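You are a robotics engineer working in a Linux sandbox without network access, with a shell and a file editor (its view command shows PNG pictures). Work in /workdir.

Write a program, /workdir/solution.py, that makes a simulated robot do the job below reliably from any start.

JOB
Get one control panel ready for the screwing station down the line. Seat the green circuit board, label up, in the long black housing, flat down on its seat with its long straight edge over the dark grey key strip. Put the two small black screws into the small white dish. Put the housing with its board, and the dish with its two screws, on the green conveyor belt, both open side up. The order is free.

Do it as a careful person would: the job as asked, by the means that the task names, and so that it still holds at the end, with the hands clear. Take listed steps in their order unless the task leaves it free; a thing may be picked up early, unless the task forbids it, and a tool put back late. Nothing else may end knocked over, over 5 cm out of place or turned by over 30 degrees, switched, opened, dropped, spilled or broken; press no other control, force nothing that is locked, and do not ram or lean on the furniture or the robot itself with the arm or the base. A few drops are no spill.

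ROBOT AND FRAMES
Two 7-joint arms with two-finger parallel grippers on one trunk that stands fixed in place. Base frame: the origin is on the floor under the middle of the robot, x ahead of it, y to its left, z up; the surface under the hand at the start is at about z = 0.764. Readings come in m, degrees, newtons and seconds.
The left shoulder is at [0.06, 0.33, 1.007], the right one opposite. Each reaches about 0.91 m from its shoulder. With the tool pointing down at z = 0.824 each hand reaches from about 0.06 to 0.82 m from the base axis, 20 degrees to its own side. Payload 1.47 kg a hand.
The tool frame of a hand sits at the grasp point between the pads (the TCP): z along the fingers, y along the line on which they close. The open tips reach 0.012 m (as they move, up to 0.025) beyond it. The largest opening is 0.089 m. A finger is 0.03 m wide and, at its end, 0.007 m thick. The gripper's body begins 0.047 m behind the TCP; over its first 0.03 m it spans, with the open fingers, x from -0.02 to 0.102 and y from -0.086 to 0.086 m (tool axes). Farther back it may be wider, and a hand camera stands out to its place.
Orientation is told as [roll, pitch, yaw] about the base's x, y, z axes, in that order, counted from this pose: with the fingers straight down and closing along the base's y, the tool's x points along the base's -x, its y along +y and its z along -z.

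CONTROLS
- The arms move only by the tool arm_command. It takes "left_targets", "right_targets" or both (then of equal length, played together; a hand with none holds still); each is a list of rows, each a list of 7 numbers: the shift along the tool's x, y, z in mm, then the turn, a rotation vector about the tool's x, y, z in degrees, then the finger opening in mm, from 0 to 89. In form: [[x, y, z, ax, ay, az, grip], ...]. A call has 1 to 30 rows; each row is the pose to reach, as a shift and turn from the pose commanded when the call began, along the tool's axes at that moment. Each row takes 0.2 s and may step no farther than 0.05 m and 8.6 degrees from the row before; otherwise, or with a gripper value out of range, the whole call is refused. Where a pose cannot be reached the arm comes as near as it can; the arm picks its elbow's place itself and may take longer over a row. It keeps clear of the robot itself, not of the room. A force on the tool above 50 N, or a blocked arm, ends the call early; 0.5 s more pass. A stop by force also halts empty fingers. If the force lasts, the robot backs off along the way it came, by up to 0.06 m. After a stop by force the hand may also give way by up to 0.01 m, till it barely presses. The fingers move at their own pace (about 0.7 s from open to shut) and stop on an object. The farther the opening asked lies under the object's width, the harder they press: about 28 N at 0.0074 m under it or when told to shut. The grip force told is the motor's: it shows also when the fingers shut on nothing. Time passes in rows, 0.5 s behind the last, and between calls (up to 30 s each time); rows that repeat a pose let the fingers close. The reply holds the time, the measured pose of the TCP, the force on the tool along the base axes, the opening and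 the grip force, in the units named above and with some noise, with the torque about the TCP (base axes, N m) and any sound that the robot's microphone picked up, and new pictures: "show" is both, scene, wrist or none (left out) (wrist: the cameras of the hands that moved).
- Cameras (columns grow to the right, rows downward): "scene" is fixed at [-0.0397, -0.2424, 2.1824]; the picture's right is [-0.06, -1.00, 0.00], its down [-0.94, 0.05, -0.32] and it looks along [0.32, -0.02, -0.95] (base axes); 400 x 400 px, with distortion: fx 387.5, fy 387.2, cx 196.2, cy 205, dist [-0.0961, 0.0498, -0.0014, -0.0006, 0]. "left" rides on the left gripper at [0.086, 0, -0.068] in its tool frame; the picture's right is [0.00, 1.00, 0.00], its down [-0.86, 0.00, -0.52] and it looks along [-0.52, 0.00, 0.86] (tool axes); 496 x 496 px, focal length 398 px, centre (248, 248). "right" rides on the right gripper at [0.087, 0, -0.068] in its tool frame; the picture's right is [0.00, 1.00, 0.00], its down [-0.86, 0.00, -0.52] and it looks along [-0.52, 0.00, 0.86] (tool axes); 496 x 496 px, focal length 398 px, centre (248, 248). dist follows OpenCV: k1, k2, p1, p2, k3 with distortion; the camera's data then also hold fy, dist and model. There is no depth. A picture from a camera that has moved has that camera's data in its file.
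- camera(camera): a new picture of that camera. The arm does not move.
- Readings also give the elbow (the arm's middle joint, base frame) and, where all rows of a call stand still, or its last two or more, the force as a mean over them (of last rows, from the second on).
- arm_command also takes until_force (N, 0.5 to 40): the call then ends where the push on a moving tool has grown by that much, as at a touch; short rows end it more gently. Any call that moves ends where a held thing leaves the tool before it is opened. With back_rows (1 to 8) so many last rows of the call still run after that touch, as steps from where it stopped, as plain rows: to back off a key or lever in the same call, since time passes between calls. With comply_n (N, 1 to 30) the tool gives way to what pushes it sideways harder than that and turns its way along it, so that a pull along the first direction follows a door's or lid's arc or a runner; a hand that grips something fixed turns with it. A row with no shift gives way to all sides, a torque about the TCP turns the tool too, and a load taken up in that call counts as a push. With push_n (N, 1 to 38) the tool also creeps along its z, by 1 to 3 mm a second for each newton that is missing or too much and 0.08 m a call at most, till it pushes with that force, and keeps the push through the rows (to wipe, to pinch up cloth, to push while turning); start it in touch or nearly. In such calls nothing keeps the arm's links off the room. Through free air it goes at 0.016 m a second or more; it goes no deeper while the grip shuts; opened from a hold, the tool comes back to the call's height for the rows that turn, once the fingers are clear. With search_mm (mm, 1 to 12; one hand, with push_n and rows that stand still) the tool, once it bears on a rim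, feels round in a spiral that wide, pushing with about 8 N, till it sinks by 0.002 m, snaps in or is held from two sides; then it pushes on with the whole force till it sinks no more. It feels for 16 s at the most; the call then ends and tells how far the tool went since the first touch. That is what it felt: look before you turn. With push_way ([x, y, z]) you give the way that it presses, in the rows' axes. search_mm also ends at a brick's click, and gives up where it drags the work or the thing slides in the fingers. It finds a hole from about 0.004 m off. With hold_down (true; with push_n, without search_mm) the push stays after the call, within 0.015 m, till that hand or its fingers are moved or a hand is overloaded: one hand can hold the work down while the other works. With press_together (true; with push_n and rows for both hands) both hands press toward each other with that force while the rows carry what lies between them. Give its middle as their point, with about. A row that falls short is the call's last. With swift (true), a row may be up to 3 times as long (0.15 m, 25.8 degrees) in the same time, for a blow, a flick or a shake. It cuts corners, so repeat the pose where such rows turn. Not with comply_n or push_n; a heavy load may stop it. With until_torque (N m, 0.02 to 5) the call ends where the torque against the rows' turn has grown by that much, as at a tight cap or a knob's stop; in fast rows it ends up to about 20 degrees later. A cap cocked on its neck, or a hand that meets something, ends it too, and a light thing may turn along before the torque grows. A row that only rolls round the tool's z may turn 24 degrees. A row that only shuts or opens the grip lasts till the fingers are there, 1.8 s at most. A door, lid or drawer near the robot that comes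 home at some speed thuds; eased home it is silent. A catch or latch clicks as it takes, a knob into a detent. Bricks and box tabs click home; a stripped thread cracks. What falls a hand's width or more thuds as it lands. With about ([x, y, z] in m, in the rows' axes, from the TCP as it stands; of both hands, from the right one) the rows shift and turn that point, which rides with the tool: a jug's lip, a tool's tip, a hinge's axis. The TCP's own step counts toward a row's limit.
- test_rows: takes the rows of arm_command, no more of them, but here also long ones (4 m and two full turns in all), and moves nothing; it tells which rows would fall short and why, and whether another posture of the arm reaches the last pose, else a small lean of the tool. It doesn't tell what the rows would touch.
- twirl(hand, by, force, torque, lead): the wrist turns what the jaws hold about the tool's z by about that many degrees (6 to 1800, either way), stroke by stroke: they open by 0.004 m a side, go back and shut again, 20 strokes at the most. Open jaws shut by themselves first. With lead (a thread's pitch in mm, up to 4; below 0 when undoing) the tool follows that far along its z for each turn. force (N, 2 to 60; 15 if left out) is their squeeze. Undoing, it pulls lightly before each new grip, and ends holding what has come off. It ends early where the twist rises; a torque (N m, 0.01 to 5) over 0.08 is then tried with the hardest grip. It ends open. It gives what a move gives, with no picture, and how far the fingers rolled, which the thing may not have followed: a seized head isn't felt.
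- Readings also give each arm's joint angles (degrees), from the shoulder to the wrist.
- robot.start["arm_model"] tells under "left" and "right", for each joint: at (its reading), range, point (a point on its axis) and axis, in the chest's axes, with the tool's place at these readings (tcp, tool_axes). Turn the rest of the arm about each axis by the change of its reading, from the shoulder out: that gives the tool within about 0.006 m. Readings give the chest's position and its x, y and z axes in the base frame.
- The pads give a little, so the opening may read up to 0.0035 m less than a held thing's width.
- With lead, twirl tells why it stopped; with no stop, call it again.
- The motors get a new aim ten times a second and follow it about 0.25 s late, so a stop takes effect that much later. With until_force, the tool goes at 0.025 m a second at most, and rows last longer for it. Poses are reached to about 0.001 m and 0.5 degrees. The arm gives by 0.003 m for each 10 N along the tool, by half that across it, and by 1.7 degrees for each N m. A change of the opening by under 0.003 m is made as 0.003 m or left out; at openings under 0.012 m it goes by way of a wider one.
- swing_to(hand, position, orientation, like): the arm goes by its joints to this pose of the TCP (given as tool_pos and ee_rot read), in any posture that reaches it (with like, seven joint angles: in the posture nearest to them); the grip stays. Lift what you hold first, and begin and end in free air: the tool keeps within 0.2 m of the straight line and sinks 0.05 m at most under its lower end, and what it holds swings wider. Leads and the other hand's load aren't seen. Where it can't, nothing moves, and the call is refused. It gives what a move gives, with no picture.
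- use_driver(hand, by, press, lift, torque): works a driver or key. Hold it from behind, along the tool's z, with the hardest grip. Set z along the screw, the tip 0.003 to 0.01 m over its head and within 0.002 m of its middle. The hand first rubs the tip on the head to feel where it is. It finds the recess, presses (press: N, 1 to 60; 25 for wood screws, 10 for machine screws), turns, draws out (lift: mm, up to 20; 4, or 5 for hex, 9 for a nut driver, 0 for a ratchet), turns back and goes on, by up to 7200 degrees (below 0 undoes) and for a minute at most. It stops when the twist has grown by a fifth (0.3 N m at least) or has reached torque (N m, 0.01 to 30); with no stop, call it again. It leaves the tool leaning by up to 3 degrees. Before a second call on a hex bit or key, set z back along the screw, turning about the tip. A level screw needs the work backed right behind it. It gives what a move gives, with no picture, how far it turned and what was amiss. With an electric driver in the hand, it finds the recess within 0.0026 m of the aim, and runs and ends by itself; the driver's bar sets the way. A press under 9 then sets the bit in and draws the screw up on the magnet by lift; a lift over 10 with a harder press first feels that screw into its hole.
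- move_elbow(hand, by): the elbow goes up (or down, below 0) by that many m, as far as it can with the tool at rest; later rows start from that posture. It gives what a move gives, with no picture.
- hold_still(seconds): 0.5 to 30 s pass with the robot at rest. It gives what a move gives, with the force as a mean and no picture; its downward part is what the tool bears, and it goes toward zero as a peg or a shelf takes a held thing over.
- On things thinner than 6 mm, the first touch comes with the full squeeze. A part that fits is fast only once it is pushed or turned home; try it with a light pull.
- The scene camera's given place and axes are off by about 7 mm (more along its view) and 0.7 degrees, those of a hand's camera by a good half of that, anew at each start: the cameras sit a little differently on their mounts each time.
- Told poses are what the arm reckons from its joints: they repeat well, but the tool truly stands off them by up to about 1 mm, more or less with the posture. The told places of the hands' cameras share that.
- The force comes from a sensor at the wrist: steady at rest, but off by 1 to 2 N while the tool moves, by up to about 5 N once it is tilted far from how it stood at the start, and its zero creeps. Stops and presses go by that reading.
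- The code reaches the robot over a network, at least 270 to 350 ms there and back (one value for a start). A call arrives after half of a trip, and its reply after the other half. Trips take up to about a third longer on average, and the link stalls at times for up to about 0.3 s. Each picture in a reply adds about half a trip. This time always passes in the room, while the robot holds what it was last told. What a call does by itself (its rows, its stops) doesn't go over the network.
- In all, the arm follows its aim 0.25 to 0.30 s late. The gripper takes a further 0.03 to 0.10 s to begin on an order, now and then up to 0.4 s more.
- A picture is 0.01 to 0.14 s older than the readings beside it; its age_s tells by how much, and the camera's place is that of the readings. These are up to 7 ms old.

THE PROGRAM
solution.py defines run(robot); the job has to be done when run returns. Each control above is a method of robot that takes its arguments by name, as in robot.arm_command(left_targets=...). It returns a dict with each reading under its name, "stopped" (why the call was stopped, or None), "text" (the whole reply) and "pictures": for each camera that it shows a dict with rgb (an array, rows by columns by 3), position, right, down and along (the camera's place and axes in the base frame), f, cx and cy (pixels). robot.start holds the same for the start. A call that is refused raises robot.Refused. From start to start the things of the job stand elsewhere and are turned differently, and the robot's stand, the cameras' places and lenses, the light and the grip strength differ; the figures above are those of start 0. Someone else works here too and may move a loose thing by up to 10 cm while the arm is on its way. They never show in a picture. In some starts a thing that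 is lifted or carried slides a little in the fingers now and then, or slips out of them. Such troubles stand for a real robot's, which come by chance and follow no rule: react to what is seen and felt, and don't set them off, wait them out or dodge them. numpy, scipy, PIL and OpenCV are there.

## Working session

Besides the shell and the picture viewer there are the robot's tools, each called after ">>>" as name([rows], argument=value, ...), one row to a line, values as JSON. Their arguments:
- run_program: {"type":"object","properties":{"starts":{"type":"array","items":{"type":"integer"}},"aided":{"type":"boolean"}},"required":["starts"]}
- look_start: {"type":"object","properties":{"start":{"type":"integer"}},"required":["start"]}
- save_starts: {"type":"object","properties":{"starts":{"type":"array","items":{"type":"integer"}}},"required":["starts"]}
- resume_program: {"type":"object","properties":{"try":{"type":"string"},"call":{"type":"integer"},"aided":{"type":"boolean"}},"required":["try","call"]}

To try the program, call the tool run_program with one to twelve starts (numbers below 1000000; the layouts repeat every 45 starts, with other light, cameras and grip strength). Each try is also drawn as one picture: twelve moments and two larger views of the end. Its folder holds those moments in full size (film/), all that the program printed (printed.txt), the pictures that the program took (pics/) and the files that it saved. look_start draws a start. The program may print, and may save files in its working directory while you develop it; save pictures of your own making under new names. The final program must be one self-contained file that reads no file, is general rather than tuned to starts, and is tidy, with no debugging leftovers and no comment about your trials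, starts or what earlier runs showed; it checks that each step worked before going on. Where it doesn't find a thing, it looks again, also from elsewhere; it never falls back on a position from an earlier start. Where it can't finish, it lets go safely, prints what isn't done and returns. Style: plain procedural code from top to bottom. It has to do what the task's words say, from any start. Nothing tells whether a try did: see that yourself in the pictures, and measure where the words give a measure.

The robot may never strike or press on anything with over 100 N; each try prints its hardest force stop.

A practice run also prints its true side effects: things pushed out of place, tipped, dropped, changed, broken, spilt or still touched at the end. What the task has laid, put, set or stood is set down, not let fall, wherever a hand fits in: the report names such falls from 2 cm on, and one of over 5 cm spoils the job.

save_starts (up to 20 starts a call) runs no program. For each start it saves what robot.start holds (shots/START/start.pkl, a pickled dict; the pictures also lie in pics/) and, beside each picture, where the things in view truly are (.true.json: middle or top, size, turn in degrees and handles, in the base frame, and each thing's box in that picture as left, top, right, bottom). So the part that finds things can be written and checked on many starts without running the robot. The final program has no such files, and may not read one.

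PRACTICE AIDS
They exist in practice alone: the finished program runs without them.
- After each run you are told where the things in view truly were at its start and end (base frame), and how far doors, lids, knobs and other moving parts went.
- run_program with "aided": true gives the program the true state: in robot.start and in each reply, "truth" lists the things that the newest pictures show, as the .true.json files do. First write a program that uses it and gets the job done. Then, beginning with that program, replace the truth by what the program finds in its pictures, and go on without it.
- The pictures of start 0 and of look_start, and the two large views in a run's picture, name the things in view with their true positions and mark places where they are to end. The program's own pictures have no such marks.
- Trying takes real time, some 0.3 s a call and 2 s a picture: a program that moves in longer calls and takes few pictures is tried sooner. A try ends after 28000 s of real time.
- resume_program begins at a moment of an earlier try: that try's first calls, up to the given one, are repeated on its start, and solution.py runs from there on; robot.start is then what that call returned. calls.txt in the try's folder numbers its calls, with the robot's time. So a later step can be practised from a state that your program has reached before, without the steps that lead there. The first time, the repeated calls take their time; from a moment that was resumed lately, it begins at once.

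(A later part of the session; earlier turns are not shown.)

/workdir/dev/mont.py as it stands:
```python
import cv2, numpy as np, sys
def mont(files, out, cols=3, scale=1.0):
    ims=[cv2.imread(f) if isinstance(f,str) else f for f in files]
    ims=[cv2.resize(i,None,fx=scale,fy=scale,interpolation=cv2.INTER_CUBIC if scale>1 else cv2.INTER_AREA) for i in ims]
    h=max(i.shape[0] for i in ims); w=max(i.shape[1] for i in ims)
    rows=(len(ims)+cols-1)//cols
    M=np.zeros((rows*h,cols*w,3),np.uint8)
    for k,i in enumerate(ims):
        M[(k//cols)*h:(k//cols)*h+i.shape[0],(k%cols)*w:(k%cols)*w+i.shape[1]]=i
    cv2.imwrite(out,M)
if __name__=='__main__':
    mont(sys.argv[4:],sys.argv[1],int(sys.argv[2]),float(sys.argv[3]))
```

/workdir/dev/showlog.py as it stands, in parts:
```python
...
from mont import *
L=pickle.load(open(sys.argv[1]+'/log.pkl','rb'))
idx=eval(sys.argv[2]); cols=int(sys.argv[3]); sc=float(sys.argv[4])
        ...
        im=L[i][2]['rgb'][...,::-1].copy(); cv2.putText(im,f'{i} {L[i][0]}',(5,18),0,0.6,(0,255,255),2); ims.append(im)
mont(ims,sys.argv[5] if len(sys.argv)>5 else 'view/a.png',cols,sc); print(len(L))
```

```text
truly, at the start (base frame, m): circuit board middle [0.541, -0.046, 0.765], turned -95.0 degrees; board seat top [0.421, -0.248, 0.772], turned -90.0 degrees; small black screw middle [0.504, -0.302, 0.762], turned -167.0 degrees; screw dish top [0.632, -0.253, 0.762], turned -105.0 degrees; small black screw middle [0.447, -0.057, 0.765], turned -105.0 degrees; panel housing middle [0.419, -0.249, 0.775], turned -90.0 degrees; conveyor belt middle [0.285, -0.786, 0.728], turned -90.0 degrees; screw dish middle [0.632, -0.253, 0.769], turned -105.0 degrees; screwdriver bit middle [0.466, -0.478, 0.771], turned to -0.0 degrees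 (shut 0.0, open 360.0); screwdriver trigger middle [0.558, -0.48, 0.795], turned to -0.0 degrees (shut 0.0, open 9.0); torque ring middle [0.499, -0.478, 0.771], turned to -0.0 degrees (shut -90.0, open 90.0); electric screwdriver middle [0.593, -0.478, 0.771], turned -90.0 degrees; silicone key strip middle [0.44, -0.249, 0.767], turned -90.0 degrees; broad dust brush middle [0.661, -0.04, 0.768], turned 92.0 degrees; direction switch middle [0.665, -0.485, 0.791], slid to 0.005 (shut -0.005, open 0.005); silicone key strip middle [0.537, 0.267, 0.768], turned -2.0 degrees
truly, at the end (base frame, m): circuit board middle [0.541, -0.046, 0.765], turned -95.0 degrees; board seat top [0.421, -0.248, 0.772], turned -90.0 degrees; small black screw middle [0.504, -0.302, 0.762], turned -167.0 degrees; screw dish top [0.632, -0.253, 0.762], turned -105.0 degrees; small black screw middle [0.447, -0.057, 0.765], turned -105.0 degrees; panel housing middle [0.419, -0.249, 0.775], turned -90.0 degrees; conveyor belt middle [0.285, -0.786, 0.728], turned -90.0 degrees; screw dish middle [0.632, -0.253, 0.769], turned -105.0 degrees; silicone key strip middle [0.44, -0.249, 0.767], turned -90.0 degrees; screwdriver trigger middle [0.558, -0.48, 0.795], turned to -0.0 degrees (shut 0.0, open 9.0); electric screwdriver middle [0.593, -0.478, 0.771], turned -90.0 degrees; screwdriver cord middle [0.774, -0.194, 0.757]; broad dust brush middle [0.661, -0.04, 0.768], turned 92.0 degrees; lot card middle [0.416, 0.3, 0.761], turned -90.0 degrees; screwdriver speed dial middle [0.843, -0.349, 0.82], turned to 45.0 degrees (shut -45.0, open 45.0); screwdriver power supply middle [0.847, -0.335, 0.782], turned -90.0 degrees
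truly, parts that move: screwdriver bit turns from 0 (shut) to 360 (open) degrees: -0 at the start, -0 to -0 on the way, -0 at the end; screwdriver trigger turns from 0 (shut) to 9 (open) degrees: -0 at the start, -0 to -0 on the way, -0 at the end; torque ring turns from -90 (shut) to 90 (open) degrees: -0 at the start, -0 to -0 on the way, -0 at the end; direction switch slides from -5 (shut) to 5 (open) mm: 5 at the start, 5 to 5 on the way, 5 at the end; tester power switch turns from -12 (shut) to 12 (open) degrees: -12 at the start, -12 to -12 on the way, -12 at the end; test button slides from 0 (shut) to 4 (open) mm: -0 at the start, -0 to -0 on the way, -0 at the end; screwdriver speed dial turns from -45 (shut) to 45 (open) degrees: 45 at the start, 45 to 45 on the way, 45 at the end; supply power switch turns from -12 (shut) to 12 (open) degrees: 12 at the start, 12 to 12 on the way, 12 at the end
survey [-31.7, -11.2, -25.3, 124.1, 27.3, 51.6, -71.6]
survey [-15.0, -26.9, 14.2, 142.4, 12.0, 33.0, -8.6]
survey [21.2, -13.5, 8.8, 129.8, -21.3, 38.3, 44.2]
survey [67.2, 15.6, -18.5, 95.5, -24.0, 51.4, 62.3]
board [3.7, 6.0, 28.1, 125.1, -14.3, 29.3, 22.6]
housing [31.6, -47.2, -19.4, 171.5, -46.2, 30.4, 49.8]
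housing [22.5, -14.7, -1.3, 139.5, -18.7, 59.6, 111.5]
housing [31.7, -8.1, -10.7, 133.7, -5.4, 57.0, -45.8]
dish [-16.2, 2.8, 23.3, 135.7, -23.2, 11.8, 28.3]
dish_hover [-11.3, 30.2, 21.9, 100.1, -13.6, 52.2, 31.4]
screw [0.8, 16.4, 35.0, 126.2, -14.2, 41.3, 45.6]
screw [-17.5, 9.5, 21.3, 133.0, -5.6, 38.4, 7.8]

start 23: the program ran to its end; ended at 46 s after 29 calls; force stops 0; side effects: none; picture: runs/007_start23/film.png
truly, at the start (base frame, m): circuit board middle [0.62, 0.158, 0.765], turned -41.0 degrees; board seat top [0.421, -0.248, 0.772], turned -90.0 degrees; small black screw middle [0.404, -0.387, 0.762], turned -122.0 degrees; screw dish top [0.602, -0.314, 0.762], turned 101.0 degrees; small black screw middle [0.485, -0.367, 0.762], turned -63.0 degrees; panel housing middle [0.419, -0.249, 0.775], turned -90.0 degrees; conveyor belt middle [0.285, -0.786, 0.728], turned -90.0 degrees; screw dish middle [0.602, -0.314, 0.769], turned 101.0 degrees; screwdriver bit middle [0.466, -0.478, 0.771], turned to -0.0 degrees (shut 0.0, open 360.0); torque ring middle [0.499, -0.478, 0.771], turned to -0.0 degrees (shut -90.0, open 90.0); screwdriver trigger middle [0.558, -0.48, 0.795], turned to -0.0 degrees (shut 0.0, open 9.0); electric screwdriver middle [0.593, -0.478, 0.771], turned -90.0 degrees; silicone key strip middle [0.44, -0.249, 0.767], turned -90.0 degrees; direction switch middle [0.665, -0.484, 0.791], slid to 0.005 (shut -0.005, open 0.005); broad dust brush middle [0.661, -0.04, 0.768], turned 92.0 degrees
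truly, at the end (base frame, m): circuit board middle [0.62, 0.158, 0.765], turned -41.0 degrees; board seat top [0.421, -0.248, 0.772], turned -90.0 degrees; screw dish top [0.602, -0.314, 0.762], turned 101.0 degrees; small black screw middle [0.485, -0.367, 0.762], turned -63.0 degrees; panel housing middle [0.419, -0.249, 0.775], turned -90.0 degrees; conveyor belt middle [0.285, -0.786, 0.728], turned -90.0 degrees; screw dish middle [0.602, -0.314, 0.769], turned 101.0 degrees; torque ring middle [0.499, -0.478, 0.771], turned to -0.0 degrees (shut -90.0, open 90.0); screwdriver bit middle [0.466, -0.478, 0.771], turned to -0.0 degrees (shut 0.0, open 360.0); screwdriver trigger middle [0.558, -0.48, 0.795], turned to -0.0 degrees (shut 0.0, open 9.0); silicone key strip middle [0.44, -0.249, 0.767], turned -90.0 degrees; electric screwdriver middle [0.593, -0.478, 0.771], turned -90.0 degrees; lot card middle [0.416, 0.3, 0.761], turned -90.0 degrees; screwdriver cord middle [0.774, -0.194, 0.757]; screwdriver speed dial middle [0.843, -0.349, 0.82], turned to 45.0 degrees (shut -45.0, open 45.0); screwdriver power supply middle [0.847, -0.335, 0.782], turned -90.0 degrees
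truly, parts that move: screwdriver bit turns from 0 (shut) to 360 (open) degrees: -0 at the start, -0 to -0 on the way, -0 at the end; torque ring turns from -90 (shut) to 90 (open) degrees: -0 at the start, -0 to -0 on the way, -0 at the end; screwdriver trigger turns from 0 (shut) to 9 (open) degrees: -0 at the start, -0 to -0 on the way, -0 at the end; direction switch slides from -5 (shut) to 5 (open) mm: 5 at the start, 5 to 5 on the way, 5 at the end; tester power switch turns from -12 (shut) to 12 (open) degrees: -12 at the start, -12 to -12 on the way, -12 at the end; test button slides from 0 (shut) to 4 (open) mm: -0 at the start, -0 to -0 on the way, -0 at the end; tester lid turns from 0 (shut) to 100 (open) degrees: -0 at the start, -0 to -0 on the way, -0 at the end; screwdriver speed dial turns from -45 (shut) to 45 (open) degrees: 45 at the start, 45 to 45 on the way, 45 at the end
survey [-31.3, -11.3, -25.7, 124.1, 27.2, 51.7, -71.6]
survey [-15.8, -27.0, 14.9, 142.4, 12.9, 33.2, -9.5]
survey [20.9, -13.5, 9.1, 129.8, -21.4, 38.3, 44.2]
survey [67.4, 15.8, -18.7, 95.1, -23.7, 51.7, 62.3]
board [50.1, 41.9, -10.3, 70.9, -2.0, 48.4, 24.6]
housing [34.9, -48.0, -23.0, 171.1, -50.2, 32.2, 52.9]
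housing [20.4, -14.8, 0.7, 139.5, -18.1, 59.6, 110.9]
housing [29.9, -8.3, -9.0, 134.0, -5.1, 56.7, -46.0]
dish [14.8, -3.8, -13.9, 144.0, -9.0, 8.8, 9.2]
dish_hover [13.3, 22.6, -12.6, 109.9, 6.5, 48.0, -13.5]
screw [8.5, -8.0, -18.6, 152.9, -4.1, 34.6, -6.5]
screw [10.4, 6.0, -15.4, 137.1, 2.9, 37.1, -7.3]

start 26: the program ran to its end; ended at 46 s after 29 calls; force stops 0; side effects: none; picture: runs/007_start26/film.png
truly, at the start (base frame, m): circuit board middle [0.531, 0.103, 0.765], turned -137.0 degrees; board seat top [0.421, -0.248, 0.772], turned -90.0 degrees; small black screw middle [0.625, -0.216, 0.762], turned -177.0 degrees; screw dish top [0.579, -0.348, 0.762], turned 132.0 degrees; small black screw middle [0.539, -0.072, 0.765], turned -93.0 degrees; panel housing middle [0.419, -0.249, 0.775], turned -90.0 degrees; conveyor belt middle [0.285, -0.786, 0.728], turned -90.0 degrees; screw dish middle [0.579, -0.348, 0.769], turned 132.0 degrees; silicone key strip middle [0.44, -0.249, 0.767], turned -90.0 degrees; broad dust brush middle [0.661, -0.04, 0.768], turned 92.0 degrees; screwdriver bit middle [0.466, -0.478, 0.771], turned to -0.0 degrees (shut 0.0, open 360.0); torque ring middle [0.499, -0.478, 0.771], turned to -0.0 degrees (shut -90.0, open 90.0); screwdriver trigger middle [0.558, -0.48, 0.795], turned to -0.0 degrees (shut 0.0, open 9.0); electric screwdriver middle [0.593, -0.478, 0.771], turned -90.0 degrees; silicone key strip middle [0.537, 0.267, 0.768], turned -2.0 degrees; screwdriver cord middle [0.774, -0.194, 0.757]
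truly, at the end (base frame, m): circuit board middle [0.531, 0.103, 0.765], turned -137.0 degrees; board seat top [0.421, -0.248, 0.772], turned -90.0 degrees; small black screw middle [0.625, -0.216, 0.762], turned -177.0 degrees; screw dish top [0.579, -0.348, 0.762], turned 132.0 degrees; small black screw middle [0.539, -0.072, 0.765], turned -93.0 degrees; panel housing middle [0.419, -0.249, 0.775], turned -90.0 degrees; conveyor belt middle [0.285, -0.786, 0.728], turned -90.0 degrees; screw dish middle [0.579, -0.348, 0.769], turned 132.0 degrees; broad dust brush middle [0.661, -0.04, 0.768], turned 92.0 degrees; silicone key strip middle [0.44, -0.249, 0.767], turned -90.0 degrees; screwdriver cord middle [0.774, -0.194, 0.757]; tester power switch middle [0.801, 0.107, 0.808], turned to -12.0 degrees (shut -12.0, open 12.0); lot card middle [0.416, 0.3, 0.761], turned -90.0 degrees; test button middle [0.802, 0.145, 0.807], slid to -0.0 (shut 0.0, open 0.004); silicone key strip middle [0.537, 0.267, 0.768], turned -2.0 degrees; silicone key strip middle [0.543, 0.289, 0.768], turned -1.0 degrees
truly, parts that move: screwdriver bit turns from 0 (shut) to 360 (open) degrees: -0 at the start, -0 to -0 on the way, -0 at the end; torque ring turns from -90 (shut) to 90 (open) degrees: -0 at the start, -0 to -0 on the way, -0 at the end; screwdriver trigger turns from 0 (shut) to 9 (open) degrees: -0 at the start, -0 to -0 on the way, -0 at the end; direction switch slides from -5 (shut) to 5 (open) mm: 5 at the start, 5 to 5 on the way, 5 at the end; tester power switch turns from -12 (shut) to 12 (open) degrees: -12 at the start, -12 to -12 on the way, -12 at the end; screwdriver speed dial turns from -45 (shut) to 45 (open) degrees: 45 at the start, 45 to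 45 on the way, 45 at the end; supply power switch turns from -12 (shut) to 12 (open) degrees: 12 at the start, 12 to 12 on the way, 12 at the end; test button slides from 0 (shut) to 4 (open) mm: -0 at the start, -0 to -0 on the way, -0 at the end
survey [-33.0, -11.0, -24.2, 124.0, 27.8, 51.9, -72.1]
survey [-15.3, -26.8, 14.4, 142.1, 12.5, 33.5, -9.4]
survey [21.2, -13.4, 8.9, 129.6, -21.5, 38.5, 44.3]
survey [67.1, 15.7, -18.3, 95.1, -24.0, 51.8, 62.2]
board [34.4, 20.9, 11.9, 103.3, -20.8, 38.7, 39.1]
housing [31.7, -47.2, -19.4, 171.5, -46.4, 30.6, 50.5]
housing [22.9, -14.5, -1.6, 139.3, -18.8, 60.1, 111.5]
housing [28.1, -8.1, -7.3, 133.8, -4.8, 56.8, -46.4]
dish [-42.3, -10.1, 43.9, 147.1, 32.7, 10.3, -27.7]
dish_hover [-39.5, 23.9, 40.4, 114.5, -20.2, 49.0, -29.9]
screw [-16.1, 34.6, 32.3, 100.4, -22.8, 51.7, 25.9]
screw [-4.6, 29.8, 36.3, 109.2, -23.1, 48.3, 44.0]

start 38: the program ran to its end; ended at 48 s after 29 calls; force stops 0; side effects: none; picture: runs/007_start38/film.png
truly, at the start (base frame, m): circuit board middle [0.486, -0.046, 0.765], turned -159.0 degrees; board seat top [0.421, -0.248, 0.772], turned -90.0 degrees; small black screw middle [0.677, -0.276, 0.765], turned 164.0 degrees; screw dish top [0.619, -0.215, 0.762], turned -100.0 degrees; small black screw middle [0.48, -0.175, 0.762], turned 113.0 degrees; panel housing middle [0.419, -0.249, 0.775], turned -90.0 degrees; conveyor belt middle [0.285, -0.786, 0.728], turned -90.0 degrees; screw dish middle [0.619, -0.215, 0.769], turned -100.0 degrees; screwdriver bit middle [0.466, -0.478, 0.771], turned to -0.0 degrees (shut 0.0, open 360.0); broad dust brush middle [0.661, -0.04, 0.768], turned 92.0 degrees; torque ring middle [0.499, -0.478, 0.771], turned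 to -0.0 degrees (shut -90.0, open 90.0); screwdriver trigger middle [0.558, -0.48, 0.795], turned to -0.0 degrees (shut 0.0, open 9.0); silicone key strip middle [0.44, -0.249, 0.767], turned -90.0 degrees; silicone key strip middle [0.537, 0.267, 0.768], turned -2.0 degrees; electric screwdriver middle [0.593, -0.478, 0.771], turned -90.0 degrees; silicone key strip middle [0.543, 0.289, 0.768], turned -1.0 degrees
truly, at the end (base frame, m): circuit board middle [0.486, -0.046, 0.765], turned -159.0 degrees; board seat top [0.421, -0.248, 0.772], turned -90.0 degrees; small black screw middle [0.677, -0.276, 0.765], turned 164.0 degrees; screw dish top [0.619, -0.215, 0.762], turned -100.0 degrees; small black screw middle [0.48, -0.175, 0.762], turned 113.0 degrees; panel housing middle [0.419, -0.249, 0.775], turned -90.0 degrees; conveyor belt middle [0.285, -0.786, 0.728], turned -90.0 degrees; screw dish middle [0.619, -0.215, 0.769], turned -100.0 degrees; silicone key strip middle [0.44, -0.249, 0.767], turned -90.0 degrees; broad dust brush middle [0.661, -0.04, 0.768], turned 92.0 degrees; screwdriver cord middle [0.774, -0.194, 0.757]; screwdriver bit middle [0.466, -0.478, 0.771], turned to -0.0 degrees (shut 0.0, open 360.0); torque ring middle [0.499, -0.478, 0.771], turned to -0.0 degrees (shut -90.0, open 90.0); screwdriver trigger middle [0.558, -0.48, 0.795], turned to -0.0 degrees (shut 0.0, open 9.0); electric screwdriver middle [0.593, -0.478, 0.771], turned -90.0 degrees; lot card middle [0.416, 0.3, 0.761], turned -90.0 degrees
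truly, parts that move: screwdriver bit turns from 0 (shut) to 360 (open) degrees: -0 at the start, -0 to -0 on the way, -0 at the end; torque ring turns from -90 (shut) to 90 (open) degrees: -0 at the start, -0 to -0 on the way, -0 at the end; screwdriver trigger turns from 0 (shut) to 9 (open) degrees: -0 at the start, -0 to -0 on the way, -0 at the end; direction switch slides from -5 (shut) to 5 (open) mm: 5 at the start, 5 to 5 on the way, 5 at the end; tester power switch turns from -12 (shut) to 12 (open) degrees: -12 at the start, -12 to -12 on the way, -12 at the end; screwdriver speed dial turns from -45 (shut) to 45 (open) degrees: 45 at the start, 45 to 45 on the way, 45 at the end; supply power switch turns from -12 (shut) to 12 (open) degrees: 12 at the start, 12 to 12 on the way, 12 at the end
survey [-31.9, -11.3, -25.1, 124.1, 27.0, 51.7, -71.6]
survey [-14.9, -27.0, 14.0, 142.5, 12.3, 33.0, -9.2]
survey [21.1, -13.6, 8.8, 129.8, -20.9, 38.3, 43.7]
survey [68.2, 15.6, -19.7, 95.7, -23.6, 51.1, 62.2]
board [56.0, -2.8, -20.9, 134.4, -13.5, 28.4, 25.8]
housing [35.2, -47.8, -23.3, 170.9, -50.1, 32.3, 52.7]
housing [20.3, -14.6, 0.7, 139.4, -18.0, 59.6, 110.7]
housing [29.9, -8.3, -9.0, 133.8, -5.1, 57.0, -46.1]
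dish [7.9, 1.6, 3.5, 136.4, -28.6, 12.9, 37.6]
dish_hover [5.5, 27.6, 7.1, 101.7, -4.1, 51.3, 24.3]
screw [-0.2, 37.8, 6.5, 88.8, -4.9, 53.5, 7.9]
screw [8.1, 9.5, 12.2, 132.3, -2.7, 38.7, 22.2]

start 39: the program ran to its end; ended at 48 s after 29 calls; force stops 0; side effects: none; picture: runs/007_start39/film.png
truly, at the start (base frame, m): circuit board middle [0.432, 0.09, 0.765], turned 56.0 degrees; board seat top [0.371, -0.298, 0.772], turned -90.0 degrees; small black screw middle [0.569, -0.043, 0.762], turned -63.0 degrees; screw dish top [0.597, -0.398, 0.762], turned 33.0 degrees; small black screw middle [0.497, -0.094, 0.762], turned -21.0 degrees; panel housing middle [0.369, -0.299, 0.775], turned -90.0 degrees; conveyor belt middle [0.235, -0.836, 0.728], turned -90.0 degrees; screw dish middle [0.597, -0.398, 0.769], turned 33.0 degrees; screwdriver bit middle [0.416, -0.528, 0.771], turned to -0.0 degrees (shut 0.0, open 360.0); screwdriver trigger middle [0.508, -0.53, 0.795], turned to -0.0 degrees (shut 0.0, open 9.0); torque ring middle [0.449, -0.528, 0.771], turned to -0.0 degrees (shut -90.0, open 90.0); broad dust brush middle [0.611, -0.09, 0.768], turned 92.0 degrees; electric screwdriver middle [0.543, -0.528, 0.771], turned -90.0 degrees; direction switch middle [0.615, -0.535, 0.791], slid to 0.005 (shut -0.005, open 0.005); silicone key strip middle [0.487, 0.217, 0.768], turned -2.0 degrees; silicone key strip middle [0.39, -0.299, 0.767], turned -90.0 degrees
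truly, at the end (base frame, m): circuit board middle [0.432, 0.09, 0.765], turned 56.0 degrees; board seat top [0.371, -0.298, 0.772], turned -90.0 degrees; small black screw middle [0.569, -0.043, 0.762], turned -63.0 degrees; screw dish top [0.597, -0.398, 0.762], turned 33.0 degrees; small black screw middle [0.497, -0.094, 0.762], turned -21.0 degrees; panel housing middle [0.369, -0.299, 0.775], turned -90.0 degrees; conveyor belt middle [0.235, -0.836, 0.728], turned -90.0 degrees; screw dish middle [0.597, -0.398, 0.769], turned 33.0 degrees; broad dust brush middle [0.611, -0.09, 0.768], turned 92.0 degrees; silicone key strip middle [0.39, -0.299, 0.767], turned -90.0 degrees; screwdriver cord middle [0.724, -0.244, 0.757]; tester power switch middle [0.751, 0.057, 0.808], turned to -12.0 degrees (shut -12.0, open 12.0); silicone key strip middle [0.487, 0.217, 0.768], turned -2.0 degrees; test button middle [0.752, 0.095, 0.807], slid to -0.0 (shut 0.0, open 0.004); silicone key strip middle [0.493, 0.239, 0.768], turned -1.0 degrees; lot card middle [0.366, 0.25, 0.761], turned -90.0 degrees
truly, parts that move: screwdriver bit turns from 0 (shut) to 360 (open) degrees: -0 at the start, -0 to -0 on the way, -0 at the end; screwdriver trigger turns from 0 (shut) to 9 (open) degrees: -0 at the start, -0 to -0 on the way, -0 at the end; torque ring turns from -90 (shut) to 90 (open) degrees: -0 at the start, -0 to -0 on the way, -0 at the end; direction switch slides from -5 (shut) to 5 (open) mm: 5 at the start, 5 to 5 on the way, 5 at the end; screwdriver speed dial turns from -45 (shut) to 45 (open) degrees: 45 at the start, 45 to 45 on the way, 45 at the end; tester power switch turns from -12 (shut) to 12 (open) degrees: -12 at the start, -12 to -12 on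 the way, -12 at the end; test button slides from 0 (shut) to 4 (open) mm: -0 at the start, -0 to -0 on the way, -0 at the end; tester lid turns from 0 (shut) to 100 (open) degrees: -0 at the start, -0 to -0 on the way, -0 at the end
survey [-33.6, -10.8, -23.6, 123.7, 27.6, 52.2, -71.8]
survey [-14.9, -26.9, 14.1, 142.6, 12.1, 32.9, -8.7]
survey [21.1, -13.5, 9.0, 129.8, -21.7, 38.2, 44.4]
survey [67.6, 15.6, -18.7, 95.2, -24.0, 51.7, 62.6]
board [29.6, 7.9, 22.6, 121.2, -24.6, 35.5, 49.8]
housing [28.5, -78.0, -28.1, 181.4, -47.4, 50.5, 38.2]
housing [24.0, -28.2, -7.5, 150.5, -22.3, 61.6, 109.0]
housing [37.5, -21.9, -20.6, 145.2, -12.6, 58.6, -44.5]
dish [-37.8, -4.2, 31.9, 142.7, 27.2, 11.1, -30.8]
dish_hover [-32.3, 24.7, 27.6, 109.7, -15.0, 49.2, 60.2]
screw [-3.5, 38.5, 39.9, 97.8, -29.2, 54.6, 47.7]
screw [-14.0, 23.7, 44.6, 120.2, -23.9, 45.1, 45.6]

start 44: the program ran to its end; ended at 49 s after 29 calls; force stops 0; side effects: none; picture: runs/007_start44/film.png
truly, at the start (base frame, m): circuit board middle [0.636, 0.183, 0.765], turned -3.0 degrees; board seat top [0.521, -0.248, 0.772], turned -90.0 degrees; small black screw middle [0.625, -0.141, 0.762], turned 164.0 degrees; screw dish top [0.616, -0.281, 0.762], turned 172.0 degrees; small black screw middle [0.496, -0.077, 0.762], turned -30.0 degrees; panel housing middle [0.519, -0.249, 0.775], turned -90.0 degrees; conveyor belt middle [0.385, -0.786, 0.728], turned -90.0 degrees; screw dish middle [0.616, -0.281, 0.769], turned 172.0 degrees; broad dust brush middle [0.761, -0.04, 0.768], turned 92.0 degrees; silicone key strip middle [0.637, 0.267, 0.768], turned -2.0 degrees; silicone key strip middle [0.54, -0.249, 0.767], turned -90.0 degrees; lot card middle [0.516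, 0.3, 0.761], turned -90.0 degrees; silicone key strip middle [0.643, 0.289, 0.768], turned -1.0 degrees; key strip tray middle [0.64, 0.3, 0.771], turned -92.0 degrees; silicone key strip middle [0.639, 0.311, 0.768], turned -3.0 degrees; screwdriver bit middle [0.566, -0.478, 0.771], turned to -0.0 degrees (shut 0.0, open 360.0)
truly, at the end (base frame, m): circuit board middle [0.636, 0.183, 0.765], turned -3.0 degrees; board seat top [0.521, -0.248, 0.772], turned -90.0 degrees; small black screw middle [0.625, -0.141, 0.762], turned 164.0 degrees; screw dish top [0.616, -0.281, 0.762], turned 172.0 degrees; small black screw middle [0.496, -0.077, 0.762], turned -30.0 degrees; panel housing middle [0.519, -0.249, 0.775], turned -90.0 degrees; conveyor belt middle [0.385, -0.786, 0.728], turned -90.0 degrees; screw dish middle [0.616, -0.281, 0.769], turned 172.0 degrees; silicone key strip middle [0.54, -0.249, 0.767], turned -90.0 degrees; broad dust brush middle [0.761, -0.04, 0.768], turned 92.0 degrees; lot card middle [0.516, 0.3, 0.761], turned -90.0 degrees; silicone key strip middle [0.637, 0.267, 0.768], turned -2.0 degrees; silicone key strip middle [0.643, 0.289, 0.768], turned -1.0 degrees; screwdriver cord middle [0.874, -0.194, 0.757]; key strip tray middle [0.64, 0.3, 0.771], turned -92.0 degrees; screwdriver bit middle [0.566, -0.478, 0.771], turned to -0.0 degrees (shut 0.0, open 360.0)
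truly, parts that move: screwdriver bit turns from 0 (shut) to 360 (open) degrees: -0 at the start, -0 to -0 on the way, -0 at the end; torque ring turns from -90 (shut) to 90 (open) degrees: -0 at the start, -0 to -0 on the way, -0 at the end; screwdriver trigger turns from 0 (shut) to 9 (open) degrees: -0 at the start, -0 to -0 on the way, -0 at the end; direction switch slides from -5 (shut) to 5 (open) mm: 5 at the start, 5 to 5 on the way, 5 at the end; test button slides from 0 (shut) to 4 (open) mm: -0 at the start, -0 to -0 on the way, -0 at the end; screwdriver speed dial turns from -45 (shut) to 45 (open) degrees: 45 at the start, 45 to 45 on the way, 45 at the end; tester power switch turns from -12 (shut) to 12 (open) degrees: -12 at the start, -12 to -12 on the way, -12 at the end
survey [-33.7, -11.0, -23.5, 123.9, 27.9, 52.0, -72.1]
survey [-15.5, -27.1, 14.8, 142.5, 12.6, 33.1, -9.0]
survey [21.0, -13.6, 8.9, 129.9, -21.1, 38.0, 43.8]
survey [67.6, 15.9, -18.8, 94.9, -23.9, 52.0, 62.3]
board [49.9, 50.6, -10.9, 56.1, -0.2, 54.6, 24.4]
housing [28.2, -19.9, -20.0, 155.1, -41.4, 16.5, 44.6]
housing [25.5, 3.2, -8.8, 120.7, -18.2, 59.4, 106.4]
housing [16.1, 9.3, 0.6, 113.5, -3.8, 59.7, -51.2]
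dish [12.5, -0.9, -8.1, 140.6, -15.2, 9.4, 18.9]
dish_hover [2.3, 25.1, 3.0, 105.4, -1.7, 49.7, -75.9]
screw [23.1, 33.8, -5.5, 95.2, 3.6, 51.4, 16.2]
screw [31.9, 18.2, -2.0, 119.8, 1.1, 41.9, 29.6]
```

```bash
cd /workdir; cat > dev/showtag.py <<'E'
import sys,pickle,glob; sys.path.insert(0,'dev')
from mont import *
ims=[]
for d in sorted(glob.glob(sys.argv[1])):
    L=pickle.load(open(d+'/log.pkl','rb'))
    for i in eval(sys.argv[2]):
        if i<len(L):
            im=L[i][2]['rgb'][...,::-1].copy(); cv2.putText(im,f"{d.split('start')[-1]}:{i} {L[i][0]}",(5,22),0,0.8,(0,255,255),2); ims.append(im)
mont(ims,sys.argv[5] if len(sys.argv)>5 else 'view/a.png',int(sys.argv[3]),float(sys.argv[4]))
E
python3 dev/showtag.py 'runs/007_start[23]*' '[0,1,2,3]' 8 0.48; python3 dev/showtag.py 'runs/007_start*' '[8]' 4 0.7 view/b.png
```

```text
(no output)
```

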